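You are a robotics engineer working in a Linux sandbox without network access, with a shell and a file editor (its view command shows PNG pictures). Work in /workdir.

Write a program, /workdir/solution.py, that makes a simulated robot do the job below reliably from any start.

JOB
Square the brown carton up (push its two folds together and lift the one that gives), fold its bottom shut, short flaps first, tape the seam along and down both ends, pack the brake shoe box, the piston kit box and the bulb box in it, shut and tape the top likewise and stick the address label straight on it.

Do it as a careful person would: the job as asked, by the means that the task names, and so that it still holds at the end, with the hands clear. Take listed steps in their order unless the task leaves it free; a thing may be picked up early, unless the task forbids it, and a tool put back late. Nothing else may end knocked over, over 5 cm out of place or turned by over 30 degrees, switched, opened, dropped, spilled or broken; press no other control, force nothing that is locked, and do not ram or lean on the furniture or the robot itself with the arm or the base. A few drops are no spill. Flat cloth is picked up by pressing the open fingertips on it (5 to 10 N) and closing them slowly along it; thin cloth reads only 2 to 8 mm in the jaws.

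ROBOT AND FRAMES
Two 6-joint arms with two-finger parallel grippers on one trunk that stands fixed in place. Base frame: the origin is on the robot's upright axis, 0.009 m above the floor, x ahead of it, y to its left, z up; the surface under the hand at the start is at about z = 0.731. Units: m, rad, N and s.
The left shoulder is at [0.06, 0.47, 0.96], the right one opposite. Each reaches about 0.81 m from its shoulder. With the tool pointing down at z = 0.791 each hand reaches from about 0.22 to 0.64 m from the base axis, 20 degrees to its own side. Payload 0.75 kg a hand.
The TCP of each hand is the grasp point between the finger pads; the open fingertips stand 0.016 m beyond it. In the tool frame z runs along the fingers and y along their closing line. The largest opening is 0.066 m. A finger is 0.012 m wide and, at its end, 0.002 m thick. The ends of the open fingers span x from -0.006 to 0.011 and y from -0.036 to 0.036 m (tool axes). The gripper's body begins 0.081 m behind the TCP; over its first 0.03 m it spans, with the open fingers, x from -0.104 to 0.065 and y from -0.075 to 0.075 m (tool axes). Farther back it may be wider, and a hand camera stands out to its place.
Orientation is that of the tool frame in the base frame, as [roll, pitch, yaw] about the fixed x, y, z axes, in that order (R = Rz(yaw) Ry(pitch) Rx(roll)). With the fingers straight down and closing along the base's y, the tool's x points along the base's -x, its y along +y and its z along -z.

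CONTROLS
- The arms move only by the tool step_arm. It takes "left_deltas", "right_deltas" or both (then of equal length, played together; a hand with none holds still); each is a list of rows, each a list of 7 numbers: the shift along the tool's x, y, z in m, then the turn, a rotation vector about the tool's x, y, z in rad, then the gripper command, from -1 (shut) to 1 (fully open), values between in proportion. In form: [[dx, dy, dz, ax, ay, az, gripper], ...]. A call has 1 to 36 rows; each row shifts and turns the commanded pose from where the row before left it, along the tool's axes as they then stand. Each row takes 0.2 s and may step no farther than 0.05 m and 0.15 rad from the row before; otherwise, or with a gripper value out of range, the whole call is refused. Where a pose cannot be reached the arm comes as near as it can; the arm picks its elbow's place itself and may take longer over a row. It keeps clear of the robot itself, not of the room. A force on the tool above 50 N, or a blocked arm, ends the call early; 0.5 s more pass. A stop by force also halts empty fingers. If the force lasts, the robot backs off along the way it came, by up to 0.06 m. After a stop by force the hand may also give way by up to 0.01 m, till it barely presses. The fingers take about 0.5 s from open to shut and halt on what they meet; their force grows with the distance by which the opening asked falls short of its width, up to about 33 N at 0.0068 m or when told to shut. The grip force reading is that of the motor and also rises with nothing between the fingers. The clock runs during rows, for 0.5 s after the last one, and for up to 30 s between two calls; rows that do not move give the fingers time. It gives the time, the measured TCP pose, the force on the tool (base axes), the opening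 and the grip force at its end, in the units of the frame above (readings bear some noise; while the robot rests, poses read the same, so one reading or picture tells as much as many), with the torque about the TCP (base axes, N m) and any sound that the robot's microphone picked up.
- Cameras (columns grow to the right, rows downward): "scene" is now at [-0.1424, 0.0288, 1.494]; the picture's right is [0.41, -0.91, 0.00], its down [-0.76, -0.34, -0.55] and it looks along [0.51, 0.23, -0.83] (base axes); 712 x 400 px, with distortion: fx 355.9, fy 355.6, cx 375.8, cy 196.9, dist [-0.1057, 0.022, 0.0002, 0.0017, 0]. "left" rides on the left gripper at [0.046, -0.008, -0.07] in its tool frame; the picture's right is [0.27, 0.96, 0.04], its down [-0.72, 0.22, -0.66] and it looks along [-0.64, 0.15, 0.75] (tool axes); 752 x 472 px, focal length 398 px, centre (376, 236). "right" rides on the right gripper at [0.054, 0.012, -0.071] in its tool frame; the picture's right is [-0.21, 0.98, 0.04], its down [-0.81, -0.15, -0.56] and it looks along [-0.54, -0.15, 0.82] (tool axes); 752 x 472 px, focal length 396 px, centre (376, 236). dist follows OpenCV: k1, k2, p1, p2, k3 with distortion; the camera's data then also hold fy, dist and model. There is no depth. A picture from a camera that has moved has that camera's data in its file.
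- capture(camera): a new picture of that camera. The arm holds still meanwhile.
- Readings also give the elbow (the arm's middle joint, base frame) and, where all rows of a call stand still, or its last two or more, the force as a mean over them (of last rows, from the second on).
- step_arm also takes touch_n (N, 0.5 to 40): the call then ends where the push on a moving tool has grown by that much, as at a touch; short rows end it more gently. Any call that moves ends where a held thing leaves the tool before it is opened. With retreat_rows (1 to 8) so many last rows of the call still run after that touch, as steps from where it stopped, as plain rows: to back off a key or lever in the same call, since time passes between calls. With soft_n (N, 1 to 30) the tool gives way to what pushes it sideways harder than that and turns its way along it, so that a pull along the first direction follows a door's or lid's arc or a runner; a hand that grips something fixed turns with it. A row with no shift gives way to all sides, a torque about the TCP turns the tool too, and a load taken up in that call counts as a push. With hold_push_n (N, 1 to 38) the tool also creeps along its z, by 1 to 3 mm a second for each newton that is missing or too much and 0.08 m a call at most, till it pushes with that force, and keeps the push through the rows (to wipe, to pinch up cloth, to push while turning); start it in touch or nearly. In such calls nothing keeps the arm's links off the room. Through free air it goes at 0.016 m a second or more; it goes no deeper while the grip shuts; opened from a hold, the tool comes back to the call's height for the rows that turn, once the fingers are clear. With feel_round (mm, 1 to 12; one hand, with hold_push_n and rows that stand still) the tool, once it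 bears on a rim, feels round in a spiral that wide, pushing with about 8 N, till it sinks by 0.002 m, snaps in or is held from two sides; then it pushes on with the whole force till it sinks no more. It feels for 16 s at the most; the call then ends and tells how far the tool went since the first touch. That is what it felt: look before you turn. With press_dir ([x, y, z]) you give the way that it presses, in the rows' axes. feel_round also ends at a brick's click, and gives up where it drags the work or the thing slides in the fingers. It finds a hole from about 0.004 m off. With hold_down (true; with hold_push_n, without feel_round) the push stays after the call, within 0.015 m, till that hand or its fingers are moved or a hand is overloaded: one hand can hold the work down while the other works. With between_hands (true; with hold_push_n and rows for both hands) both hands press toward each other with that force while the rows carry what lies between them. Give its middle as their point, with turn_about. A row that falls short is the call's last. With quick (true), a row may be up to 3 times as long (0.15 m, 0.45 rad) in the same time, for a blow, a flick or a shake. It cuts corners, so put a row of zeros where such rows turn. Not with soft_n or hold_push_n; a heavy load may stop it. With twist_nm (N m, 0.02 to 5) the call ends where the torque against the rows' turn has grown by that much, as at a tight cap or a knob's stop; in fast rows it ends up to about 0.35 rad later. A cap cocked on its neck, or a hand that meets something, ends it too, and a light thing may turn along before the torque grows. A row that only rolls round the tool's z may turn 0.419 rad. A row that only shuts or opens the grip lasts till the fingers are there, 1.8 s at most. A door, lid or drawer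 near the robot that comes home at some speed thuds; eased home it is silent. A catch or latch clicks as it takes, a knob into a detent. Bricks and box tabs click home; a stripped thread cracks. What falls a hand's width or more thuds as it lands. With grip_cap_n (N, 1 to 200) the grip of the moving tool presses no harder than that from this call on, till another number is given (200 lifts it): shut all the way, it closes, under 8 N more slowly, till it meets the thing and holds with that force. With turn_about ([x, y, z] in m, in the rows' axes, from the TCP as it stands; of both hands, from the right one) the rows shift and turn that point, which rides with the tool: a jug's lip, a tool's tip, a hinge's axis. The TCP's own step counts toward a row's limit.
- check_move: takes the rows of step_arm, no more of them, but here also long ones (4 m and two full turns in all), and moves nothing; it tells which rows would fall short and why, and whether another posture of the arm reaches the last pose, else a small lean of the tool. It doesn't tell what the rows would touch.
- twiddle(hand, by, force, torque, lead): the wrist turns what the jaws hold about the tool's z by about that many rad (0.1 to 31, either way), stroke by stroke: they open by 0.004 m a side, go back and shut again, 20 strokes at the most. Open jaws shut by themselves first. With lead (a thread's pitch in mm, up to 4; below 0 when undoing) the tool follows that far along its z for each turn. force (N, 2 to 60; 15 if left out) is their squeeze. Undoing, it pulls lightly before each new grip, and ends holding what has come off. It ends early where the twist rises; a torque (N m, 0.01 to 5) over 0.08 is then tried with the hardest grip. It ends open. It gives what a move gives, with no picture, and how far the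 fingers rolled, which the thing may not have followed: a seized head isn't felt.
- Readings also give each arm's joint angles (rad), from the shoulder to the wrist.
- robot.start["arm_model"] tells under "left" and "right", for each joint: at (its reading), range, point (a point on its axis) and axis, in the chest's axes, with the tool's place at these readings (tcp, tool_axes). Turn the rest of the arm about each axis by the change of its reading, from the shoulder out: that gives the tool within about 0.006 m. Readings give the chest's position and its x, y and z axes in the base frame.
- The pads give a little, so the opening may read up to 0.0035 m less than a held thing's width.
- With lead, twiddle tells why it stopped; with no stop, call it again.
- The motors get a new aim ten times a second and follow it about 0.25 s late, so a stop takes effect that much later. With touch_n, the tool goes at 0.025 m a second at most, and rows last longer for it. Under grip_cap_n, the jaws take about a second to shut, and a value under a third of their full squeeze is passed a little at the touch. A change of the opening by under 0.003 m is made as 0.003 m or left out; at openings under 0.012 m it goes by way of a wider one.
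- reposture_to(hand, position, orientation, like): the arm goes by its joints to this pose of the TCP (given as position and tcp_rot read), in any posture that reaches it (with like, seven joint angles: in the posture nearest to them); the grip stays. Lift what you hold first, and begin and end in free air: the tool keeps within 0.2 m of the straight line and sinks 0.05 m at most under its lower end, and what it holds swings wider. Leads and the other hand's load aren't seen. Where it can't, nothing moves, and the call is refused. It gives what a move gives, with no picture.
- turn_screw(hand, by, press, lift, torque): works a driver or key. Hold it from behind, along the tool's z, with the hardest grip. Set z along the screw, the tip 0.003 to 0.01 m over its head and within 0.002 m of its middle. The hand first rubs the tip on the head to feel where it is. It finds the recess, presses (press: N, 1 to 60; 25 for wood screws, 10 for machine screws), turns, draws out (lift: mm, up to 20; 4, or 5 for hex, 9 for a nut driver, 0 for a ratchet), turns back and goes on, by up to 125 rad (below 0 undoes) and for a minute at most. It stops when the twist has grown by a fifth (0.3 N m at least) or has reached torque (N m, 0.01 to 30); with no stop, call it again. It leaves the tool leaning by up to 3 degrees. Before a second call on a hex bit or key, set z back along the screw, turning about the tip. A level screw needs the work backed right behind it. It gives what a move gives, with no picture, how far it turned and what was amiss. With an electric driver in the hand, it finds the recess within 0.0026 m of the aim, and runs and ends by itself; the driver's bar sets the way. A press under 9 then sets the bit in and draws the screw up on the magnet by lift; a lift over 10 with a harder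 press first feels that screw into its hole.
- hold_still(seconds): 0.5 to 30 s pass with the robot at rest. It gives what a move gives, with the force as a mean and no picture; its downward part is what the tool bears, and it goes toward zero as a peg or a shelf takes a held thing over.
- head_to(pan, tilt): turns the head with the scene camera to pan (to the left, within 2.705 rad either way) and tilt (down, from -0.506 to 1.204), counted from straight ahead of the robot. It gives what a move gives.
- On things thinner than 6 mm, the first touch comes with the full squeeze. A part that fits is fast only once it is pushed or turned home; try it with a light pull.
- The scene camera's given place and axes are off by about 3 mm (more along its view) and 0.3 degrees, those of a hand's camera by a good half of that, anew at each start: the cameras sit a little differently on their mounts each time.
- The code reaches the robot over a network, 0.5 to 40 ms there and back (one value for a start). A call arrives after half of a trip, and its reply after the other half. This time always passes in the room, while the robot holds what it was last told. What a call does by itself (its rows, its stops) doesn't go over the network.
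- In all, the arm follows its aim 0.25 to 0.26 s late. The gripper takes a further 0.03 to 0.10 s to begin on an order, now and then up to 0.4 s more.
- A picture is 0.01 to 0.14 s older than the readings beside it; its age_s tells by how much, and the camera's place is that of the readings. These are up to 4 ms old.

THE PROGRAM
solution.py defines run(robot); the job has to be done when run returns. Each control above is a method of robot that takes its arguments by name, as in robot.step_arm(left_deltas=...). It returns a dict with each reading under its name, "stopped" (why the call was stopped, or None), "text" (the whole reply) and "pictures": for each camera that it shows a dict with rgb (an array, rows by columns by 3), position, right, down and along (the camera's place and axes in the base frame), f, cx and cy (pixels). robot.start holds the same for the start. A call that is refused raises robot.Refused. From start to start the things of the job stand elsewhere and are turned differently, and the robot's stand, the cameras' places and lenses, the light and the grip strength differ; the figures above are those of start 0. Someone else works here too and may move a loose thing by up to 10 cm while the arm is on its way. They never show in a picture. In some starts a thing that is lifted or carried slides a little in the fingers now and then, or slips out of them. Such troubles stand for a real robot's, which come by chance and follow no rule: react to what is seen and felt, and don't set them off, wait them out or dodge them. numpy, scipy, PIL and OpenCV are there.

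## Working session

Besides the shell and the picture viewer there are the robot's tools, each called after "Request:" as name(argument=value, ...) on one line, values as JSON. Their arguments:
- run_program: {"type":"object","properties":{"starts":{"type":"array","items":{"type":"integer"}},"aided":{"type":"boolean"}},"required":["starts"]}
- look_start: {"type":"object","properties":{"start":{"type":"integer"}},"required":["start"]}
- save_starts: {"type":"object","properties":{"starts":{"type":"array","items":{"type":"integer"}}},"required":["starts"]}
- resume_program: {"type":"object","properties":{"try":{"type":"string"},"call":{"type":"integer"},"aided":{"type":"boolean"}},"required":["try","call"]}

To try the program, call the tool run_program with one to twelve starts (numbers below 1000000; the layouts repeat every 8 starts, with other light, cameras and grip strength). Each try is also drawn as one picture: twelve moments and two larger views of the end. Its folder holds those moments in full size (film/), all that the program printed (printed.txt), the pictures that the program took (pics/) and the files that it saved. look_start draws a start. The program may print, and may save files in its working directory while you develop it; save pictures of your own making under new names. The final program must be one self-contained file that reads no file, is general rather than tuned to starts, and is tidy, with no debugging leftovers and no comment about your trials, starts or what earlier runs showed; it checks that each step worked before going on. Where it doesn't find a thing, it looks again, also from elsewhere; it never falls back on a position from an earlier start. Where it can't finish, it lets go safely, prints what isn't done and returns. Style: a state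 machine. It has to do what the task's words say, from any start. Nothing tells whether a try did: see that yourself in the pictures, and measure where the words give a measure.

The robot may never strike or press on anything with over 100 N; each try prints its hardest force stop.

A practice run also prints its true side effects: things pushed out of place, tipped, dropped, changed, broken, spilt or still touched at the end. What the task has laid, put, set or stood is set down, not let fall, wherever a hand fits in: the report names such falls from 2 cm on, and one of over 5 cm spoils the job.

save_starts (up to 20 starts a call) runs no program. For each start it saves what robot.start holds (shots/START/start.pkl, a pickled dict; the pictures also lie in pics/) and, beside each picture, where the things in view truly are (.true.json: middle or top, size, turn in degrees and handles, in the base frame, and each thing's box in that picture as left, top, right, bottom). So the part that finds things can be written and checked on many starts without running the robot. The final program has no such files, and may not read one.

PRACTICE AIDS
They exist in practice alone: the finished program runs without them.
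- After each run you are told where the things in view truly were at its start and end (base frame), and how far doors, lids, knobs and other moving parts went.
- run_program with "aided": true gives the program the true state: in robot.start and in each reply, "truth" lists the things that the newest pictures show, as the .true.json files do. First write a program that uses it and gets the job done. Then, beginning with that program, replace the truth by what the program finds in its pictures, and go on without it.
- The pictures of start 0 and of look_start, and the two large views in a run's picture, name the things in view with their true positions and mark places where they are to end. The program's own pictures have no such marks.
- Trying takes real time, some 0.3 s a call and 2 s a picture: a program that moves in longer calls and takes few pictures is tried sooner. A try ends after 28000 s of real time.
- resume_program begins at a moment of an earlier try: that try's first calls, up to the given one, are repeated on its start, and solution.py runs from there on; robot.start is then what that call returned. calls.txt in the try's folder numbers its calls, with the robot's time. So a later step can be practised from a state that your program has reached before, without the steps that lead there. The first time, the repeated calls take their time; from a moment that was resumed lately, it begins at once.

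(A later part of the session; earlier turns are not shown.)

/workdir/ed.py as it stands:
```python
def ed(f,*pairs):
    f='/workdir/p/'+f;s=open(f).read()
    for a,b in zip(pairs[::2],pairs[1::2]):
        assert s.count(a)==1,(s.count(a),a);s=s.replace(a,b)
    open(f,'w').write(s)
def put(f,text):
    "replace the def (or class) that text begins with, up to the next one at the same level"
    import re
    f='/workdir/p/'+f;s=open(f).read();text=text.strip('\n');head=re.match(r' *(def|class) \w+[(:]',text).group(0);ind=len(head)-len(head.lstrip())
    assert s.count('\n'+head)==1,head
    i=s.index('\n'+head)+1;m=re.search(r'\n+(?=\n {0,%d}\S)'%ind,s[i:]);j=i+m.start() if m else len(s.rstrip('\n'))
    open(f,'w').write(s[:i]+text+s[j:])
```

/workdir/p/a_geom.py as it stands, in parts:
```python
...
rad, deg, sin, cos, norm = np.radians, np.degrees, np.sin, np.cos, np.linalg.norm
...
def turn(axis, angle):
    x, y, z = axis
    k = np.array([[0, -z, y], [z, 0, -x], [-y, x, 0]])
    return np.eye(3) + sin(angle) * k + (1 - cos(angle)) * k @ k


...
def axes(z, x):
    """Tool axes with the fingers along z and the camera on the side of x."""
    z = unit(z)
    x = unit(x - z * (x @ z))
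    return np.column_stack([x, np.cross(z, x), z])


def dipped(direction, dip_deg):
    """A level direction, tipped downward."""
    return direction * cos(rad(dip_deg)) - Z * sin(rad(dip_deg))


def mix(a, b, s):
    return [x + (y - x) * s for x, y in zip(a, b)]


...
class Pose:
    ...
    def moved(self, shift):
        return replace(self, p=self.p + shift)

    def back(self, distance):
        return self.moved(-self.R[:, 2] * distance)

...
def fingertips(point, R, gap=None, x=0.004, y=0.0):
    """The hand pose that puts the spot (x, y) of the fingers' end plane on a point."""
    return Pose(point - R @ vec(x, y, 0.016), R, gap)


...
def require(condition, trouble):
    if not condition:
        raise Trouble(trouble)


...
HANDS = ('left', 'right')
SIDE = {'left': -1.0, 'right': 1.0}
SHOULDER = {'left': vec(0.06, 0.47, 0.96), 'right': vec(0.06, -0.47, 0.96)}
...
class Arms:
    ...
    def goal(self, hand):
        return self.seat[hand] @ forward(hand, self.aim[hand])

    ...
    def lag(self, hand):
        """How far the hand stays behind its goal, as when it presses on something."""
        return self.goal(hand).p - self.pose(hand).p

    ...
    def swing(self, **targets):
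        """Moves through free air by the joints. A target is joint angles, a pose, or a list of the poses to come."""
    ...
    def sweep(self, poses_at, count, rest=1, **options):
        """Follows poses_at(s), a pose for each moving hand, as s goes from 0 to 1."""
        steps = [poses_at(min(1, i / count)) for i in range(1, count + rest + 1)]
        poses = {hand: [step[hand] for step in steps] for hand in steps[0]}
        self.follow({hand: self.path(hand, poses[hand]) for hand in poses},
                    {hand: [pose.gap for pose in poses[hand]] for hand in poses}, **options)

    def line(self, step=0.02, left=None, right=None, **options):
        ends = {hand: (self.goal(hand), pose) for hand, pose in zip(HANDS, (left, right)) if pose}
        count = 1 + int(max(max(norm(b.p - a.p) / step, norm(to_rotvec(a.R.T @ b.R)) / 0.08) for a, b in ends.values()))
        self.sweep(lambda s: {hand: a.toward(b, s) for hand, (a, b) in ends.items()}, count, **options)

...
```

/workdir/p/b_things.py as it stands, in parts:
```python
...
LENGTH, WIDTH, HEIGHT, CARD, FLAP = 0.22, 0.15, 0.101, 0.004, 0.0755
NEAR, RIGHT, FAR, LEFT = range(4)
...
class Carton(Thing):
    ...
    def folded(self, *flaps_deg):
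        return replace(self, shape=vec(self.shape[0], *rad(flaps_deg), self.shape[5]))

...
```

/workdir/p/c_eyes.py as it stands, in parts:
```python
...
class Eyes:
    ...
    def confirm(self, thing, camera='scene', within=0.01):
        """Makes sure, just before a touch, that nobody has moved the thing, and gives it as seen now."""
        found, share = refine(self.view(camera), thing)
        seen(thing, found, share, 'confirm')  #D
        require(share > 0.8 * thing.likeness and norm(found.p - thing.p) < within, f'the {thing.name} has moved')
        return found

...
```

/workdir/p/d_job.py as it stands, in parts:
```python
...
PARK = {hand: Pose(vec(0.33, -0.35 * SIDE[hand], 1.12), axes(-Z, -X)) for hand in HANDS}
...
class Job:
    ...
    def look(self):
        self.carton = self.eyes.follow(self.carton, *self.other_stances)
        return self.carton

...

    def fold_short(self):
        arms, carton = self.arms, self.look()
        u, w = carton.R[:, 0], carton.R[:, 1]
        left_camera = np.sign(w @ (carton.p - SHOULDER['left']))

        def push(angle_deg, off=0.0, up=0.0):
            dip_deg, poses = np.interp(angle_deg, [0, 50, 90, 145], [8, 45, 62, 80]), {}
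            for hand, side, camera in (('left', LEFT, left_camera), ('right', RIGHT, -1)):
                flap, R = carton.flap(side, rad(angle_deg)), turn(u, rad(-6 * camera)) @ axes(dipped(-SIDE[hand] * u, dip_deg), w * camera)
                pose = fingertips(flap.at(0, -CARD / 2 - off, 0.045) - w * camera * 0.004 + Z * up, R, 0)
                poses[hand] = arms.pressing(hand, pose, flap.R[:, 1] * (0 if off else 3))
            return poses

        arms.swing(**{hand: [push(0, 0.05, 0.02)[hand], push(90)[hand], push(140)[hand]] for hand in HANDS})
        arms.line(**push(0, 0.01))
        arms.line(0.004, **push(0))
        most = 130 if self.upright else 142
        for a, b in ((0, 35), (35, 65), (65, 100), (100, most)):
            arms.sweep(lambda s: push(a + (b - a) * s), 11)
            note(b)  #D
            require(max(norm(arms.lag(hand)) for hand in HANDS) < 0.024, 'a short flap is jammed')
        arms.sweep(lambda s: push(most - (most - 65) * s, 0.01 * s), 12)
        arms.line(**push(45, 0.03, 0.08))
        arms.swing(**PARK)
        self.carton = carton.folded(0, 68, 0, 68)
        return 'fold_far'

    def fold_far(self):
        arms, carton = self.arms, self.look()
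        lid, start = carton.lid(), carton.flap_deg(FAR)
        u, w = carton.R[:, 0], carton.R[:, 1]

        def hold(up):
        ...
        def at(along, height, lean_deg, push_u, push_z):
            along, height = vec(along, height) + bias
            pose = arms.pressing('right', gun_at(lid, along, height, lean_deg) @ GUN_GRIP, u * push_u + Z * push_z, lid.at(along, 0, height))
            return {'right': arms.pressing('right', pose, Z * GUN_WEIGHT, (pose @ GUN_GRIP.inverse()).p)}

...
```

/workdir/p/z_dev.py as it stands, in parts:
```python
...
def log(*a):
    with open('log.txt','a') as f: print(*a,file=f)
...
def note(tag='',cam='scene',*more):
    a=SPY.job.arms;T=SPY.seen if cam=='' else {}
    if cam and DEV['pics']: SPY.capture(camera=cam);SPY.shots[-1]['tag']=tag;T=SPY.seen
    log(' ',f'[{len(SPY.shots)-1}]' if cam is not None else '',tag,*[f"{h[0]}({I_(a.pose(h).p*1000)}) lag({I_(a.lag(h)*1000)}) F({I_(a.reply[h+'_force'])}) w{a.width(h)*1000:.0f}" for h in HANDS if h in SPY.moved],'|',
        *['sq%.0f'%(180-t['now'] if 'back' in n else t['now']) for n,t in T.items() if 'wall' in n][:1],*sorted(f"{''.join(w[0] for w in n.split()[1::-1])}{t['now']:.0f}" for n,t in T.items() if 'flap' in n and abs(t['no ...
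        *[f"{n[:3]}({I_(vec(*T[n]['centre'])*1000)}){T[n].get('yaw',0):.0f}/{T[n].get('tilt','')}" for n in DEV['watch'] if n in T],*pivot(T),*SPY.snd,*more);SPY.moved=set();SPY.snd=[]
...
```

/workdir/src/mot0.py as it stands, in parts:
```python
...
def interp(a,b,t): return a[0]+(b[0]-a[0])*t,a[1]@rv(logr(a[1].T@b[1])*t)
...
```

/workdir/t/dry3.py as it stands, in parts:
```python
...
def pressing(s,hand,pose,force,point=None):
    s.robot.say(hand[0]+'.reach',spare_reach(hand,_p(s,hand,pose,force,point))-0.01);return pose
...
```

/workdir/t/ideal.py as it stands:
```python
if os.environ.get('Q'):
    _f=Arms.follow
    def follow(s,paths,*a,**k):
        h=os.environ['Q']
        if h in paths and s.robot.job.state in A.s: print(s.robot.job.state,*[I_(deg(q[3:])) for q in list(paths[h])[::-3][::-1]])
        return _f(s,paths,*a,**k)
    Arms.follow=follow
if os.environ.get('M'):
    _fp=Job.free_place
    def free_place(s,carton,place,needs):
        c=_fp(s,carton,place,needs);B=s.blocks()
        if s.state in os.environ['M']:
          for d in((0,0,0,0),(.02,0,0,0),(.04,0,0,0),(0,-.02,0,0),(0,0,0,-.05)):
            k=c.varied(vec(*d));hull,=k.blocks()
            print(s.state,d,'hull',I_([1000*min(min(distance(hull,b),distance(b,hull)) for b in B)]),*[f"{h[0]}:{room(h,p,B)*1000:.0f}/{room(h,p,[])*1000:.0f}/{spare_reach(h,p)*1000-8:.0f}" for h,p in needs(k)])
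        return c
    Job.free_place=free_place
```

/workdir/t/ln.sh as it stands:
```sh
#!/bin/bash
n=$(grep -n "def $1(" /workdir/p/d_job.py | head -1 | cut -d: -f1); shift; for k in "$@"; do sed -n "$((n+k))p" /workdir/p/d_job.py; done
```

```bash
cd /workdir && cat runs/096*/log.txt | sed -E 's/ F\([^)]*\)//g; s/ w[0-9]+//g; s/(look carto.*0\.[0-9]+) l\(.*\|/\1 |/' | cut -c1-170
```

```text
== 0 exp call 104 t=190
  [0] look carto(406,-92,858,-66) by(1,2,1) 87,0,3,3,-2,1 0.92 | sq87 bro(335,-119,860)-66/90
  [1] look carto(407,-92,858,-66) by(0,0,0) 87,0,3,3,-2,1 0.92 | sq87 bro(335,-119,860)-66/90
(1, 0.066, 10, 0.045, 0, 0)
  [2] 12 l(359,15,956) lag(-1,1,3) r(456,-200,957) lag(-1,1,2) | sq66 bl3 br3 bro(317,-134,860)-41/90
  [3] look carto(386,-102,858,-41) by(-21,-10,25) 65,-2,5,2,-1,0 0.91 | sq66 bro(316,-134,860)-41/90
  [4] TROUBLE the right hand cannot reach that far | sq66 bro(316,-134,860)-41/90
== 1 recover call 121 t=218
```

```bash
cd /workdir && rm p/y_dev_exp.py && cat > /tmp/e.py <<'EOF'
from ed import *
put('d_job.py','''
    def fold_short(self):
        """The fingers' backs bear down on the flaps' edges, since a level push would buckle the tube; then the tips take over."""
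        arms, carton = self.arms, self.look()
        u, w = carton.R[:, 0], carton.R[:, 1]
        left_camera = np.sign(w @ (carton.p - SHOULDER['left']))

        def push(angle_deg, off=0.0, up=0.0):
            dip_deg, poses = np.interp(angle_deg, [0, 30, 60, 90, 145], [0, 21, 36, 58, 80]), {}
            beyond, lever = np.interp(angle_deg, [55, 75], [0.018, 0]), np.interp(angle_deg, [75, 115], [FLAP, 0.045])
            for hand, side, camera in (('left', LEFT, left_camera), ('right', RIGHT, -1)):
                flap, inward = carton.flap(side, rad(angle_deg)), -SIDE[hand] * u
                spot = flap.at(0, -CARD / 2 - off, lever) + dipped(inward, dip_deg - 21) * beyond + Z * up
                poses[hand] = arms.pressing(hand, fingertips(spot, axes(dipped(inward, dip_deg), w * camera), 0), -Z * (0 if off or up else 2.5))
            return poses

        arms.swing(**{hand: [push(0, 0.04, 0.04)[hand], push(90)[hand], push(140)[hand]] for hand in HANDS})
        arms.line(**push(0, 0, 0.012))
        arms.line(0.004, **push(0, 0, 0.001))
        most = 130 if self.upright else 142
        for a, b in ((0, 15), (15, 35), (35, 55), (55, 75), (75, 105), (105, most)):
            arms.sweep(lambda s: push(a + (b - a) * s), (b - a) // 3)
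            note(b)  #D
            require(max(norm(arms.lag(hand)) for hand in HANDS) < 0.024, 'a short flap is jammed')
        arms.sweep(lambda s: push(most - (most - 100) * s, 0.004 * s), 7)
        arms.line(0.008, **{hand: arms.goal(hand).back(0.07) for hand in HANDS})
        arms.line(**{hand: arms.goal(hand).moved(Z * 0.06) for hand in HANDS})
        arms.swing(**PARK)
        self.carton = carton.folded(0, 68, 0, 68)
        self.look()  #D
        return 'fold_far'
''')
EOF
PYTHONPATH=. python3 /tmp/e.py && export OPENBLAS_NUM_THREADS=1 && cat t/dry3.py | head -70 && timeout 500 python3 t/dry3.py 7 -s fold_short 2>&1 | tail; ./mk2 -r 093_start23 -i 5 -n 1
```

```text
# offline dry run with collision check on the layouts. dry3.py [layouts] [-s state,..] [-t mm] [-v]
exec(open('/workdir/t/h.py').read())
import argparse;from scipy.spatial import ConvexHull,cKDTree
ap=argparse.ArgumentParser();ap.add_argument('L',nargs='?',default='01234567');ap.add_argument('-s');ap.add_argument('-t',type=float,default=10);ap.add_argument('-v',action='store_true');ap.add_argument('-x');ap.add_argument('-k',action='store_true');A=ap.parse_args()
m.note=lambda *a,**k:None;m.checkpoint=lambda j:None;m.log=lambda *a:os.environ.get('G') and a[0] in os.environ['G'].split(',') and print(*a);m.tape_runs=lambda *a:True;m.SPY=types.SimpleNamespace(snd=[])
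if A.x: exec(A.x,m.__dict__)
def dense(V,step):
    out=[V]
    for a,b,c in V[ConvexHull(V).simplices]:
        n=int(max(norm(b-a),norm(c-a),norm(c-b))/step)+1;out.append([a+(b-a)*i/n+(c-a)*j/n for i in range(n+1) for j in range(n+1-i)])
    out=np.vstack(out);_,i=np.unique(np.round(out/step).astype(int),axis=0,return_index=True);return np.vstack([V,out[i]])
O=Pose(np.zeros(3),np.eye(3));HS=[dense(v,0.012) for v in hand_solids(O,0)];NAMES=['f','f','rail','cam','motor','wrist']
def layout(n):
    T={t['name']:t for f in glob.glob(f'/workdir/shots/{n+8}/pics/*.true.json')+glob.glob(f'/workdir/shots/{n}/pics/*.true.json') for t in json.load(open(f))['things']}
    X_=json.load(open('/workdir/t/extra.json')).get(str(n),{});T={**T,**X_};T.setdefault('carton leaflet',dict(centre=[0.8,-0.13,0.86],yaw=-92));z=T['bulb box']['foot_top_z'][0]
    P=lambda k,h,d=0:(vec(*T[k]['centre'][:2],z+h),turn(Z,rad(T[k]['yaw']+d)))
    T['brown carton']['centre'][2]=z+0.002;lab=Label(*P('address label',FEEDER_HEIGHT,90));lf=Pose(*P('carton leaflet',0,90))
    return dict(carton=flat_truth(T),table=Pose(vec([.27,.22,.32,.22,.27,.32,.27,.27][n],0,z),lf.R),gun=Gun(*P('red tape gun',0.029)),label=lab,leaf=lf,
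        boxes=[Box(*P(k,0),T[k]['size'][0]/BOXES[k][1][0],k) for k in BOXES])
class Mock:
    class Refused(Exception): pass
    def __init__(s,n):
        s.start=pickle.load(open(f'/workdir/shots/{n}/start.pkl','rb'));s.W=layout(n);s.q={h:np.delete(s.start[h+'_joint angles'],2) for h in HANDS};s.g={h:WIDE for h in HANDS};s.cmd={h:forward(h,s.q[h]) for h in HANDS};s.worst={};s.t=0;s.held={}
    def rep(s):
        if s.g['left']>0.01: s.held={}
        if s.t>1500: raise Trouble('loop')
        r=dict(s.start,stopped=None,text='heard: rip');a=s.job.arms
        for h in HANDS: r[h+'_joint angles']=list(np.insert(a.aim[h],2,0));r[h+'_gripper_width']=s.width(h)
        return r
    def width(s,h):
        st=s.job.state
        return max(s.g[h],s.job.boxes[0].size[1] if h=='left' and s.g[h]<0.001 and st in('pick_box','place_box','fetch_box') else 0.022 if h=='right' and st in('take_gun','right_gun','tape','put_gun') else 0.003 if st in('fold_far','fold_near') else 0)
    def say(s,key,d):
        if d*1000<A.t:
            f=[x for x in traceback.extract_stack() if x.filename=='s' and hasattr(Job,x.name) and x.name!='run'][-1]
            key=(s.job.state+'^'*s.job.upright,key);s.worst[key]=min(s.worst.get(key,(9,)),(d,f.lineno-getattr(Job,f.name).__code__.co_firstlineno))
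    def pts(s,h):
        P=forward(h,s.q[h]);g=s.width(h);out=[(n,P.p+(V+Y*g/2*k)@P.R.T) for n,V,k in zip(NAMES,HS,(-1,1,0,0,0,0))];st=s.job.state
        fa=arm_solids(h,s.q[h],g)[6];out.append(('arm',np.vstack([fa[::2]+(fa[1::2]-fa[::2])*t for t in np.linspace(0,0.92,12)])))
        if s.g[h]<0.001 and h=='right' and st in('take_gun','right_gun','tape','put_gun'):
            G=P@GUN_GRIP.inverse();G=Gun(G.p,G.R);out+=[('GUN',np.vstack(G.solids())),('ROLLER',solid(G,GUN_ROLLER,(.025,.025,.058),DRUM))]
            if st!='tape' and 'swing' in [x.name for x in traceback.extract_stack()]:
                dr=rad(50) if st!='put_gun' else max(0,rad(50)-np.arccos(-P.R[2,2]));G=P@GUN_GRIP.inverse()@nudge(vec(0,0,0,0,dr,0),GUN_GRIP.p);out.append(('DROOP',np.vstack([Gun(G.p,G.R).solids()[1],solid(G,GUN_ROLLER,(.025,.025,.058),DRUM)])))
        if s.g[h]<0.001 and h=='left' and st in('pick_box','place_box','fetch_box'):
            b=s.job.boxes[0];loc=s.held.setdefault(b.name,(dense(b.solids()[0],0.015)-P.p)@P.R);out.append(('BOX',P.p+loc@P.R.T))
        return out
    def check(s,hands):
        j=s.job;W=s.W;st=j.state;z=W['table'].p[2];c=j.carton or W['carton']
        if A.s and st not in A.s.split(',') or A.k: return
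        P={h:s.pts(h) for h in HANDS};lf=W['leaf']
        obs=[('leaf',solid(Pose(lf.at(-0.096,0,0),lf.R@turn(Y,rad(36))),Z*0.163,(0.004,0.42,0.327))),('deck',solid(O,(-0.13,0,0.54),(0.6,1.2,0.6))),('table',solid(W['table'],(0.3,0,-0.1),(0.6,2,0.2))),('fence',solid(lf,(-0.3,0.73,0.1),(0.8,0.2,0.54)))]
        obs+=[('feeder',b) for b in W['label'].blocks()[:1 if 'label' in st else 2]]+[(b.name[:3],b.solids()[0]) for b in (j.boxes[st in('pick_box','place_box','fetch_box'):] if j.table else W['boxes'])]
        if st not in('take_gun','right_gun','tape','put_gun'): obs+=[('gun',b) for b in W['gun'].blocks()]
        carrying=[x.name for x in traceback.extract_stack()]
        if not('carry' in carrying and 'swing' not in carrying) and st!='square':
            cs=c.solids();obs+=[('wall',b) for b in cs[::3]]
            if 'swing' in carrying or 'box' in st: obs+=[('flap',b) for b in cs[1::3]]
        for h in hands:
            al=np.vstack([v for n,v in P[h]])
            for on,B in obs:
                if distance(al,B)*1000<A.t:
                    for n,V in P[h]:
                        if on=='table' and (n in('GUN','ROLLER','BOX') or st=='square') or on=='wall' and n in('f','ROLLER','BOX') and 'swing' not in carrying: continue
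                        s.say(f'{h[0]}.{n}-{on}',distance(V,B))
        L,R=P.values();tr=cKDTree(np.vstack([v for n,v in L]));own=np.concatenate([[n]*len(v) for n,v in L])
        for n,V in R:
            d,i=tr.query(V,distance_upper_bound=0.05)
            if d.min()<0.05: s.say(f'r.{n}-l.{own[i[d.argmin()]]}',d.min()-0.006)
    def step_arm(s,**k):
        hs=[h for h in HANDS if h+'_deltas' in k];N=len(k[hs[0]+'_deltas']);assert N<=36;s.t+=N*0.2+0.5
L7 t=912 views 16 (410,-100,-69) (380,-80,-86) (300,-80,-90) (415,-85,-66)
  square: l.reach 9@41
  fold_short: l.q4 -2@20
  fold_short^: l.jump 8@20, l.q4 -1@20
resume 093_start23 call 104 fold_short
```

```bash
cd /workdir && export OPENBLAS_NUM_THREADS=1 && sed -n 71,90p t/dry3.py | cut -c1-260; (timeout 550 python3 t/dry3.py 0123 -s fold_short > /tmp/a 2>&1 & timeout 550 python3 t/dry3.py 456 -s fold_short > /tmp/b 2>&1; wait); cat /tmp/a /tmp/b | grep -E "^L|fold_short"
```

```text
        for i in range(N):
            for h in hs:
                r=np.array(k[h+'_deltas'][i]);P=s.cmd[h];P=s.cmd[h]=Pose(P.at(*r[:3]),P.R@from_rotvec(r[3:6]));q=joint_path(h,s.q[h],[P])[0];assert abs(r[6])<=1
                if not A.s or s.job.state in A.s:
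                    if s.t>6: s.say(h[0]+'.reach',spare_reach(h,P)-0.01)
                    s.say(h[0]+'.q%d'%(1+np.minimum(q-JOINT_LOW,JOINT_HIGH-q).argmin()),deg(joint_room(q))/1000);s.say(h[0]+'.jump',(0.45-np.abs(q-s.q[h]).max())/10)
                s.q[h]=q;s.g[h]=0.033*(r[6]+1)
            if i%2==0 or i==N-1: s.check(hs)
        if A.v and (not A.s or s.job.state in A.s): print(s.job.state,*[f'{h[0]} {I_(deg(s.q[h]))}' for h in hs])
        return s.rep()
    def reposture_to(s,hand,like,**k):
        s.q[hand]=np.delete(like,2);s.cmd[hand]=forward(hand,s.q[hand]);return s.rep()
    def __getattr__(s,n): return lambda **k:s.rep()
Arms.command=lambda s,h:s.aim[h]
_p=Arms.pressing
def pressing(s,hand,pose,force,point=None):
    s.robot.say(hand[0]+'.reach',spare_reach(hand,_p(s,hand,pose,force,point))-0.01);return pose
Arms.pressing=pressing
class Ideal(Eyes):
    view=lambda s,*a:None
L0 t=896 views 18 (410,-70,-72) (413,-80,-75) (300,-60,-80) (415,-85,-66)
  fold_short: l.q4 -1@20
  fold_short^: l.jump 8@20, l.q4 -1@20
L1 t=930 views 20 (380,-115,-72) (380,-80,-86) (333,-40,-100) (355,-40,-66)
  fold_short: l.q4 -2@20
  fold_short^: l.jump -9@20, l.q4 -2@20
L2 t=916 views 18 (410,-70,-72) (397,-80,-86) (367,-20,-90) (415,-85,-66)
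  fold_short: l.q4 -1@20
  fold_short^: l.jump 8@20, l.q4 -1@20
L3 t=906 views 20 (400,-55,-72) (397,-53,-86) (367,-20,-90) (415,-40,-63)
  fold_short: l.q4 -1@20
  fold_short^: l.jump 3@20, l.q4 -1@20
L4 t=916 views 16 (380,-100,-72) (380,-80,-86) (300,-60,-90) (415,-85,-66)
  fold_short: l.q4 -2@20
  fold_short^: l.q4 -1@20
L5 t=944 views 18 (390,-85,-72) (380,-80,-86) (350,-40,-90) (415,-85,-66)
  fold_short: l.q4 -2@20
  fold_short^: l.q4 -1@20
L6 t=921 views 16 (410,-85,-72) (380,-107,-86) (317,-40,-80) (415,-85,-66)
  fold_short: l.q4 -2@20
  fold_short^: l.jump 9@20, l.q4 -1@20
```

```bash
cd /workdir && export OPENBLAS_NUM_THREADS=1 && cat > /tmp/e.py <<'EOF'
from ed import *
ed('d_job.py','''        arms.sweep(lambda s: push(most - (most - 100) * s, 0.004 * s), 7)
        arms.line(0.008, **{hand: arms.goal(hand).back(0.07) for hand in HANDS})
        arms.line(**{hand: arms.goal(hand).moved(Z * 0.06) for hand in HANDS})
''','''        arms.sweep(lambda s: push(most - (most - 75) * s, 0.012 * s), 12)
        arms.line(**push(45, 0.03, 0.07))
''')
EOF
PYTHONPATH=. python3 /tmp/e.py; (timeout 550 python3 t/dry3.py 1 -s fold_short > /tmp/a 2>&1 & timeout 550 python3 t/dry3.py 7 -s fold_short > /tmp/b 2>&1; wait); cat /tmp/a /tmp/b; ./mk2 -r 093_start23 -i 5 -n 1
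```

```text
L1 t=922 views 20 (380,-115,-72) (380,-80,-86) (333,-40,-100) (355,-40,-66)
  square: r.reach 4@53
  fold_short: l.q4 -2@20
  fold_short^: l.jump -9@20, l.q4 -2@20
  tape^: r.reach -1@45
L7 t=904 views 16 (410,-100,-69) (380,-80,-86) (300,-80,-90) (415,-85,-66)
  square: l.reach 9@41
  fold_short: l.q4 -2@20
  fold_short^: l.jump 8@20, l.q4 -1@20
resume 093_start23 call 104 fold_short
```

Request:
resume_program(try="093_start23", call=104, aided=true)

```text
start 23: the program ran to its end; ended at 212 s after 15 calls; force stops 0; side effects: pa carton left bottom is still touched; pa carton right bottom is still touched; picture: runs/097_start23/film.png
truly, at the start (base frame, m): brown carton middle [0.45, -0.101, 0.735], turned -104.0 degrees; brake shoe box middle [0.383, 0.111, 0.753], turned -89.0 degrees; brown carton inside top [0.406, -0.091, 0.812], turned -104.0 degrees; piston kit box middle [0.535, 0.115, 0.755], turned 61.0 degrees; bulb box middle [0.459, 0.134, 0.751], turned 67.0 degrees; address label middle [0.654, 0.095, 0.808], turned -104.0 degrees; brown carton back bottom flap middle [0.327, -0.225, 0.744], turned to 0.0 degrees (shut 90.0, open 0.0); brown carton left bottom flap middle [0.376, -0.047, 0.742], turned to 0.0 degrees (shut 90.0, open 0.0); brown carton front bottom flap middle [0.363, -0.08, 0.735], turned to 0.0 degrees (shut 90.0, open 0.0); brown carton back wall middle [0.413, -0.247, 0.744], turned to 178.0 degrees (shut 90.0, open 0.0); brown carton left wall middle [0.458, -0.067, 0.742], turned to 2.0 degrees (shut 90.0, open 0.0); brown carton back top flap middle [0.499, -0.269, 0.744], turned to 0.0 degrees (shut 90.0, open 0.0); brown carton front top flap middle [0.536, -0.123, 0.735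], turned to 0.0 degrees (shut 90.0, open 0.0); brown carton left top flap middle [0.54, -0.088, 0.742], turned to 0.0 degrees (shut 90.0, open 0.0); label feeder middle [0.679, 0.088, 0.771], turned -104.0 degrees
truly, at the end (base frame, m): brown carton middle [0.335, -0.119, 0.86], turned -66.0 degrees; brake shoe box middle [0.383, 0.111, 0.753], turned -89.0 degrees; brown carton inside top [0.405, -0.088, 0.904], turned -66.0 degrees; piston kit box middle [0.535, 0.115, 0.755], turned 61.0 degrees; bulb box middle [0.459, 0.134, 0.751], turned 67.0 degrees; address label middle [0.654, 0.095, 0.808], turned -104.0 degrees; brown carton right bottom flap middle [0.44, -0.162, 0.924], turned to 61.9 degrees (shut 90.0, open 0.0); brown carton left bottom flap middle [0.372, -0.018, 0.928], turned to 55.1 degrees (shut 90.0, open 0.0); brown carton front bottom flap middle [0.335, -0.119, 0.948], turned to -0.3 degrees (shut 90.0, open 0.0); brown carton back bottom flap middle [0.479, -0.063, 0.948], turned to -0.6 degrees (shut 90.0, open 0.0); brown carton right wall middle [0.453, -0.193, 0.86], turned to 86.8 degrees (shut 90.0, open 0.0); brown carton left wall middle [0.361, 0.011, 0.86], turned to 86.8 degrees (shut 90.0, open 0.0); brown carton back wall middle [0.479, -0.064, 0.86], turned to 93.2 degrees (shut 90.0, open 0.0); brown carton left top flap middle [0.361, 0.011, 0.775], turned to -0.0 degrees (shut 90.0, open 0.0); brown carton back top flap middle [0.478, -0.064, 0.771], turned to 0.2 degrees (shut 90.0, open 0.0); brown carton front top flap middle [0.336, -0.119, 0.771], turned to 0.6 degrees (shut 90.0, open 0.0)
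truly, parts that move: brown carton back bottom flap turns from 90 (shut) to 0 (open) degrees: 0 at the start, -0.6 to 0 on the way, -0.6 at the end; brown carton left bottom flap turns from 90 (shut) to 0 (open) degrees: 0 at the start, -0.1 to 55.1 on the way, 55.1 at the end; brown carton front bottom flap turns from 90 (shut) to 0 (open) degrees: 0 at the start, -0.3 to 0 on the way, -0.3 at the end; brown carton back wall turns from 90 (shut) to 0 (open) degrees: 178 at the start, 92.8 to 178 on the way, 93.2 at the end; brown carton left wall turns from 90 (shut) to 0 (open) degrees: 2 at the start, 2 to 87.2 on the way, 86.8 at the end; brown carton back top flap turns from 90 (shut) to 0 (open) degrees: 0 at the start, 0 to 0.6 on the way, 0.2 at the end; brown carton front top flap turns from 90 (shut) to 0 (open) degrees: 0 at the start, 0 to 0.6 on the way, 0.6 at the end; brown carton left top flap turns from 90 (shut) to 0 (open) degrees: 0 at the start, 0 to 0 on the way, -0 at the end
fold_short: a short flap is jammed
```

```bash
cd /workdir && cat > LB <<'EOF'
#!/bin/bash
cat runs/$1*/log.txt | sed -E 's/ F\([^)]*\)//g; s/(look .*0\.[0-9]+) [lr]\(.*\|/\1 |/' | cut -c1-${2:-190}
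EOF
chmod +x LB; ./LB 097
```

```text
== 0 fold_short call 104 t=190
  [0] look carto(406,-92,858,-66) by(1,2,1) 87,0,3,3,-2,1 0.92 | sq87 bro(335,-119,860)-66/90
  [1] 15 l(364,-11,990) lag(0,2,-10) w0 r(449,-178,987) lag(-1,2,-7) w0 | sq87 bl15 br12 bro(335,-119,860)-66/90
  [2] 35 l(374,-34,978) lag(0,2,-10) w0 r(440,-152,976) lag(-1,0,-7) w0 | sq87 bl34 br33 bro(336,-118,860)-66/90
  [3] 55 l(380,-54,960) lag(0,2,-11) w0 r(433,-132,957) lag(-1,-2,-7) w0 | sq87 bl53 br54 bro(335,-119,860)-66/90
  [4] 75 l(381,-56,958) lag(-3,8,-25) w0 r(429,-126,948) lag(5,-11,-14) w0 | sq87 bl55 br62 bro(335,-119,860)-66/90
  [5] TROUBLE a short flap is jammed | sq87 bl55 br62 bro(335,-119,860)-66/90
== 1 recover call 119 t=212
```

```bash
cd /workdir && export OPENBLAS_NUM_THREADS=1 && cat > /tmp/e.py <<'EOF'
from ed import *
put('d_job.py','''
    def fold_short(self):
        """The fingers' backs bear down on the flaps' edges, since a level push would buckle the tube; then the tips take over."""
        arms, carton = self.arms, self.look()
        u, w = carton.R[:, 0], carton.R[:, 1]
        left_camera = np.sign(w @ (carton.p - SHOULDER['left']))

        def push(angle_deg, dip_deg, lever, off=0.0, up=0.0):
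            poses = {}
            for hand, side, camera in (('left', LEFT, left_camera), ('right', RIGHT, -1)):
                flap, inward = carton.flap(side, rad(angle_deg)), -SIDE[hand] * u
                spot = flap.at(0, -CARD / 2 - off, min(lever, FLAP)) + dipped(inward, dip_deg - 21) * max(0, lever - FLAP)
                pose = fingertips(spot - w * camera * 0.004 + Z * up, axes(dipped(inward, dip_deg), w * camera) @ turn(Y, rad(-dip_deg / 13)), 0)
                poses[hand] = arms.pressing(hand, pose, -Z * (0 if off or up else 2.5))
            return poses

        most = 130 if self.upright else 142
        keys = (0, 0, 0.09), (30, 21, 0.09), (65, 30, 0.09), (94, 36, 0.09), (98, 40, FLAP), (104, 64, 0.045), (most, 78, 0.045)
        arms.swing(**{hand: [push(*key)[hand] for key in ((*keys[0], 0.04, 0.04), *keys[2::2])] for hand in HANDS})
        arms.line(**push(*keys[0], 0, 0.012))
        arms.line(0.004, **push(*keys[0], 0, 0.001))
        for a, b in zip(keys, keys[1:]):
            arms.sweep(lambda s: push(*mix(a, b, s)), 10)
            note(b[0])  #D
            require(max(norm(arms.lag(hand)) for hand in HANDS) < 0.034, 'a short flap is jammed')
        arms.sweep(lambda s: push(*mix((*keys[-1], 0), (65, 52, 0.045, 0.01), s)), 12)
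        arms.line(**push(45, 42, 0.045, 0.03, 0.08))
        arms.swing(**PARK)
        self.carton = carton.folded(0, 68, 0, 68)
        self.look()  #D
        return 'fold_far'
''')
EOF
PYTHONPATH=. python3 /tmp/e.py; python3 - <<'EOF'
exec(open('/workdir/t/h.py').read())
u,w=X,Y
for cam in (1,-1):
    a=turn(u,rad(-6*cam))@axes(dipped(u,78),w*cam);b=axes(dipped(u,78),w*cam)@turn(Y,rad(-6));print(a[:,2],b[:,2])
EOF
(timeout 550 python3 t/dry3.py 1 -s fold_short > /tmp/a 2>&1 & timeout 550 python3 t/dry3.py 7 -s fold_short > /tmp/b 2>&1; wait); cat /tmp/a /tmp/b; ./mk2 -r 093_start23 -i 5 -n 1
```

```text
[ 0.2079 -0.1022 -0.9728] [ 0.2068 -0.1045 -0.9728]
[ 0.2079  0.1022 -0.9728] [ 0.2068  0.1045 -0.9728]
L1 t=931 views 20 (380,-115,-72) (380,-80,-86) (333,-40,-100) (355,-40,-66)
  square: r.reach 4@53
  fold_short: l.q4 4@21
  fold_short^: l.jump 10@21, l.q4 5@21
  tape^: r.reach -1@45
L7 t=914 views 16 (410,-100,-69) (380,-80,-86) (300,-80,-90) (415,-85,-66)
  square: l.reach 9@41
  fold_short: l.q4 4@21
  fold_short^: l.q4 5@21
resume 093_start23 call 104 fold_short
```

Request:
resume_program(try="093_start23", call=104, aided=true)

```text
start 23: the program ran to its end; ended at 236 s after 24 calls; force stops 0; side effects: none; picture: runs/098_start23/film.png
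truly, at the start (base frame, m): brown carton middle [0.45, -0.101, 0.735], turned -104.0 degrees; brake shoe box middle [0.383, 0.111, 0.753], turned -89.0 degrees; brown carton inside top [0.406, -0.091, 0.812], turned -104.0 degrees; piston kit box middle [0.535, 0.115, 0.755], turned 61.0 degrees; bulb box middle [0.459, 0.134, 0.751], turned 67.0 degrees; address label middle [0.654, 0.095, 0.808], turned -104.0 degrees; brown carton back bottom flap middle [0.327, -0.225, 0.744], turned to 0.0 degrees (shut 90.0, open 0.0); brown carton left bottom flap middle [0.376, -0.047, 0.742], turned to 0.0 degrees (shut 90.0, open 0.0); brown carton front bottom flap middle [0.363, -0.08, 0.735], turned to 0.0 degrees (shut 90.0, open 0.0); brown carton back wall middle [0.413, -0.247, 0.744], turned to 178.0 degrees (shut 90.0, open 0.0); brown carton left wall middle [0.458, -0.067, 0.742], turned to 2.0 degrees (shut 90.0, open 0.0); brown carton back top flap middle [0.499, -0.269, 0.744], turned to 0.0 degrees (shut 90.0, open 0.0); brown carton front top flap middle [0.536, -0.123, 0.735], turned to 0.0 degrees (shut 90.0, open 0.0); brown carton left top flap middle [0.54, -0.088, 0.742], turned to 0.0 degrees (shut 90.0, open 0.0); label feeder middle [0.679, 0.088, 0.771], turned -104.0 degrees
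truly, at the end (base frame, m): brown carton middle [0.336, -0.123, 0.86], turned -71.0 degrees; brake shoe box middle [0.383, 0.111, 0.753], turned -89.0 degrees; brown carton inside top [0.408, -0.099, 0.904], turned -71.0 degrees; piston kit box middle [0.535, 0.115, 0.755], turned 61.0 degrees; bulb box middle [0.459, 0.134, 0.751], turned 67.0 degrees; address label middle [0.654, 0.095, 0.808], turned -104.0 degrees; brown carton front bottom flap middle [0.336, -0.123, 0.948], turned to 0.0 degrees (shut 90.0, open 0.0); brown carton right bottom flap middle [0.435, -0.174, 0.921], turned to 67.5 degrees (shut 90.0, open 0.0); brown carton right wall middle [0.445, -0.208, 0.86], turned to 87.4 degrees (shut 90.0, open 0.0); brown carton back bottom flap middle [0.483, -0.08, 0.948], turned to -0.0 degrees (shut 90.0, open 0.0); brown carton left bottom flap middle [0.384, -0.031, 0.915], turned to 76.4 degrees (shut 90.0, open 0.0); brown carton right top flap middle [0.445, -0.208, 0.775], turned to 0.0 degrees (shut 90.0, open 0.0); brown carton back wall middle [0.483, -0.08, 0.86], turned to 92.6 degrees (shut 90.0, open 0.0); brown carton front top flap middle [0.336, -0.123, 0.771], turned to 0.4 degrees (shut 90.0, open 0.0); red tape gun middle [0.413, -0.524, 0.762], turned -116.0 degrees; brown carton left wall middle [0.373, 0.004, 0.86], turned to 87.4 degrees (shut 90.0, open 0.0)
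truly, parts that move: brown carton back bottom flap turns from 90 (shut) to 0 (open) degrees: 0 at the start, 0 to 0 on the way, -0 at the end; brown carton left bottom flap turns from 90 (shut) to 0 (open) degrees: 0 at the start, 0 to 141.6 on the way, 76.4 at the end; brown carton front bottom flap turns from 90 (shut) to 0 (open) degrees: 0 at the start, 0 to 0 on the way, 0 at the end; brown carton back wall turns from 90 (shut) to 0 (open) degrees: 178 at the start, 92.5 to 178 on the way, 92.6 at the end; brown carton left wall turns from 90 (shut) to 0 (open) degrees: 2 at the start, 2 to 87.5 on the way, 87.4 at the end; brown carton back top flap turns from 90 (shut) to 0 (open) degrees: 0 at the start, 0 to 0.6 on the way, 0.2 at the end; brown carton front top flap turns from 90 (shut) to 0 (open) degrees: 0 at the start, 0 to 0.5 on the way, 0.4 at the end; brown carton left top flap turns from 90 (shut) to 0 (open) degrees: 0 at the start, 0 to 0 on the way, -0 at the end
```

```bash
cd /workdir && ./LB 098
```

```text
== 0 fold_short call 104 t=190
  [0] look carto(406,-92,858,-66) by(1,2,1) 87,0,3,3,-2,1 0.92 | sq87 bro(335,-119,860)-66/90
  [1] 30 l(367,-27,982) lag(-1,2,-10) w0 r(446,-160,980) lag(-1,1,-7) w0 | sq87 bl30 br28 bro(335,-118,860)-66/90
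  [2] 65 l(378,-57,950) lag(-1,2,-11) w0 r(433,-128,945) lag(1,-2,-5) w0 | sq87 bl63 br66 bro(335,-119,860)-67/90
  [3] 94 l(380,-66,910) lag(0,3,-8) w0 r(428,-121,906) lag(2,-1,-3) w0 | sq88 bl95 br96 bro(334,-119,860)-67/90
  [4] 98 l(376,-51,901) lag(-1,1,1) w0 r(432,-130,903) lag(4,-4,-1) w0 | sq87 bl105 br100 bro(334,-117,860)-67/90
  [5] 104 l(370,-31,919) lag(-3,5,-13) w0 r(441,-151,907) lag(4,-8,0) w0 | sq87 bl102 br100 bro(344,-137,860)-69/90
  [6] 142 l(365,-25,905) lag(-2,9,-23) w0 r(443,-163,883) lag(5,-6,0) w0 | sq87 bl142 br127 bro(339,-133,860)-70/90
  [7] look carto(407,-102,858,-71) by(1,-9,-5) 87,-2,71,2,68,2 0.96 | sq87 bl76 br68 bro(336,-123,860)-71/90
== 1 fold_far call 128 t=236
```

```bash
cd /workdir && export OPENBLAS_NUM_THREADS=1 && cat > /tmp/e.py <<'EOF'
from ed import *
put('d_job.py','''
    def fold_short(self):
        """The fingers' backs bear down on the flaps' edges, since a level push would buckle the tube; then the tips crease them."""
        arms, carton = self.arms, self.look()
        u, w = carton.R[:, 0], carton.R[:, 1]
        left_camera = np.sign(w @ (carton.p - SHOULDER['left']))

        def push(angle_deg, dip_deg, lever, force, off=0.0, up=0.0):
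            poses = {}
            for hand, side, camera in (('left', LEFT, left_camera), ('right', RIGHT, -1)):
                flap, inward = carton.flap(side, rad(angle_deg)), -SIDE[hand] * u
                spot = flap.at(0, -CARD / 2 - off, min(lever, FLAP)) + dipped(inward, dip_deg - 21) * max(0, lever - FLAP)
                R = axes(dipped(inward, dip_deg), w * camera) @ turn(Y, rad(-dip_deg / 13))
                poses[hand] = arms.pressing(hand, fingertips(spot - w * camera * 0.004 + Z * up, R, 0), -Z * force)
            return poses

        def stroke(*keys):
            for a, b in zip(keys, keys[1:]):
                arms.sweep(lambda s: push(*mix(a, b, s)), 11)
                note(b[0])  #D
                require(max(norm(arms.lag(hand)) for hand in HANDS) < 0.024, 'a short flap is jammed')

        most = 130 if self.upright else 142
        arms.swing(**{hand: [push(*key)[hand] for key in ((0, 0, 0.09, 0, 0.04, 0.04), (100, 40, 0.09, 0), (most, 78, 0.045, 0))] for hand in HANDS})
        self.eyes.confirm(carton)
        arms.line(**push(0, 0, 0.09, 0, up=0.012))
        arms.line(0.004, **push(0, 0, 0.09, 1))
        stroke((0, 0, 0.09, 2, 0), (30, 21, 0.09, 2.5, 0), (65, 30, 0.09, 2.5, 0), (100, 40, 0.09, 2.5, 0), (48, 28, 0.09, 0, 0.01))
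        arms.line(0.01, **push(48, 45, 0.045, 0, 0.012))
        arms.line(0.004, **push(50, 45, 0.045, 0))
        stroke((50, 45, 0.045, 0, 0), (95, 63, 0.045, 3, 0), (most, 78, 0.045, 2.5, 0), (65, 52, 0.045, 0, 0.01))
        arms.line(**push(45, 45, 0.045, 0, 0.03, 0.07))
        arms.swing(**PARK)
        self.carton = carton.folded(0, 68, 0, 68)
        self.look()  #D
        return 'fold_far'
''')
EOF
PYTHONPATH=. python3 /tmp/e.py; ./LS 093 | cut -c1-200; ./LB 093_start26 | head -30
```

```text
093_start20: == 11 recover call 170 t=280
40:  [48] TROUBLE the carton is not to be seen as it should stand | sq62 bl7 add(685,166,820)-104/0
46:  [52] TROUBLE the carton is not to be seen as it should stand | sq62 bl7 add(685,166,820)-104/0
52:  [56] TROUBLE the carton is not to be seen as it should stand | sq62 bl7 add(685,166,820)-104/0
093_start21: == 26 recover call 393 t=723
113:  [100] TROUBLE the bulb box has caught on something | sq92 add(741,217,822)-128/0
129:  [111] TROUBLE the bulb box has caught on something | sq92 add(741,217,822)-128/0
145:  [122] TROUBLE the bulb box has caught on something | sq92 add(741,217,822)-128/0
093_start23: == 11 recover call 166 t=274
40:  [46] TROUBLE the carton is not to be seen as it should stand | sq65 add(654,95,808)-104/0
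46:  [50] TROUBLE the carton is not to be seen as it should stand | sq65 add(654,95,808)-104/0
52:  [54] TROUBLE the carton is not to be seen as it should stand | sq65 add(654,95,808)-104/0
093_start24: == 51 recover call 685 t=1286
177:  [144] TROUBLE the tape does not run along the whole seam and down both ends | sq89 tb90 tf90 tl90 tr90 add(648,126,806)-102/0
209:  [165] TROUBLE the tape does not run along the whole seam and down both ends | sq89 tb90 tf90 tl90 tr90 add(648,126,806)-102/0
241:  [186] TROUBLE the tape does not run along the whole seam and down both ends | sq89 tb90 tf90 tl90 tr90 add(648,126,806)-102/0
093_start25: == 32 recover call 434 t=836
68:  [69] TROUBLE the tape does not run along the whole seam and down both ends | sq90 bb53 bf48 bl87 br87 add(546,308,824)-106/0
97:  [88] TROUBLE the right hand cannot reach that far | sq92 bb90 bf90 bl90 br90 add(546,308,824)-106/0 droop4
136:  [114] TROUBLE the tape does not run along the whole seam and down both ends | sq90 bb53 bf53 bl87 br87 add(546,308,824)-106/0
093_start26: == 7 recover call 114 t=164
22:  [35] TROUBLE the carton is not to be seen as it should stand | sq2 add(742,218,809)-97/0
28:  [39] TROUBLE the carton is not to be seen as it should stand | sq2 add(742,218,809)-97/0
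34:  [43] TROUBLE the carton is not to be seen as it should stand | sq2 add(742,218,809)-97/0
== 0 survey call 0 t=0
shares 100,99,99,98,100,97,73,98,99,95,98,96,96,76,98,99,97,100
  [18] look tape (539,-431,762,-31) by(65,40,-31)  1.00 l(337,349,1122) lag(1,-1,-1) w66 r(334,-351,1120) lag(0,0,1) w66 | sq2 add(742,218,809)-97/0
  [19] look brake(487,216,733,-78) by(-6,37,-78) 57 0.97 | sq2 add(742,218,809)-97/0
  [20] look pisto(578,183,733,118) by(84,4,118) 60 0.92 | sq2 add(742,218,809)-97/0
  [21] look bulb (656,225,733,-91) by(162,46,-91) 59 0.96 | sq2 add(742,218,809)-97/0
  [22] look label(746,215,809,-7) by(102,6,-7)  1.00 | sq2 add(742,218,809)-97/0
== 1 square call 48 t=71
  [24] look carto(443,-121,740,-92) by(0,0,0) 2,2,0,0,-1,1 1.00 | sq2 add(742,218,809)-97/0
{'left': (0, 0.053), 'right': (0.018, 0.02)} 0.06
  [25] look carto(443,-121,740,-92) by(0,0,0) 2,2,0,1,-2,2 0.99 | sq2 add(742,218,809)-97/0 confirm
  [26] up l(435,50,760) lag(2,-1,2) w53 r(446,-284,788) lag(2,0,3) w20 | sq2 add(742,218,809)-97/0
  [27] 80 l(447,14,766) lag(0,0,-1) w53 r(454,-249,896) lag(-2,-1,-1) w20 | sq2 add(742,218,809)-97/0
  [28] 102 l(449,19,764) lag(1,0,-3) w53 r(457,-196,895) lag(-1,-1,-1) w20 | sq2 add(742,218,809)-97/0 -0.003948551643869611
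  [29] off l(448,32,759) lag(2,-1,2) w53 | sq2 add(742,218,809)-97/0
  [30] gone l(458,230,960) lag(0,1,1) w53 | sq2 add(742,218,809)-97/0
  [31] 136 r(465,-121,855) lag(-1,-1,-2) w20 | sq2 add(742,218,809)-97/0
== 2 check_square call 72 t=119
  [32] look carto(464,-107,812,-89) by(21,8,3) 87,-14,-2,0,-1,1 0.29 | sq2 add(742,218,809)-97/0
  [33] look carto(457,-110,812,-89) by(13,6,3) 85,-3,-2,0,-1,1 0.29 | sq2 add(742,218,809)-97/0
  [34] look carto(463,-109,812,-89) by(19,6,4) 87,-14,-2,0,-1,1 0.30 | sq2 add(742,218,809)-97/0
  [35] TROUBLE the carton is not to be seen as it should stand | sq2 add(742,218,809)-97/0
== 3 recover call 80 t=126
== 4 check_square call 89 t=139
  [36] look carto(463,-106,812,-89) by(19,10,4) 87,-10,-2,0,-1,1 0.26 | sq2 add(742,218,809)-97/0
  [37] look carto(458,-109,812,-89) by(14,6,3) 85,-4,-2,0,-1,1 0.29 | sq2 add(742,218,809)-97/0
  [38] look carto(463,-110,812,-89) by(20,5,4) 88,-14,-2,0,-1,1 0.30 | sq2 add(742,218,809)-97/0
  [39] TROUBLE the carton is not to be seen as it should stand | sq2 add(742,218,809)-97/0
== 5 recover call 97 t=145
== 6 check_square call 106 t=157
```

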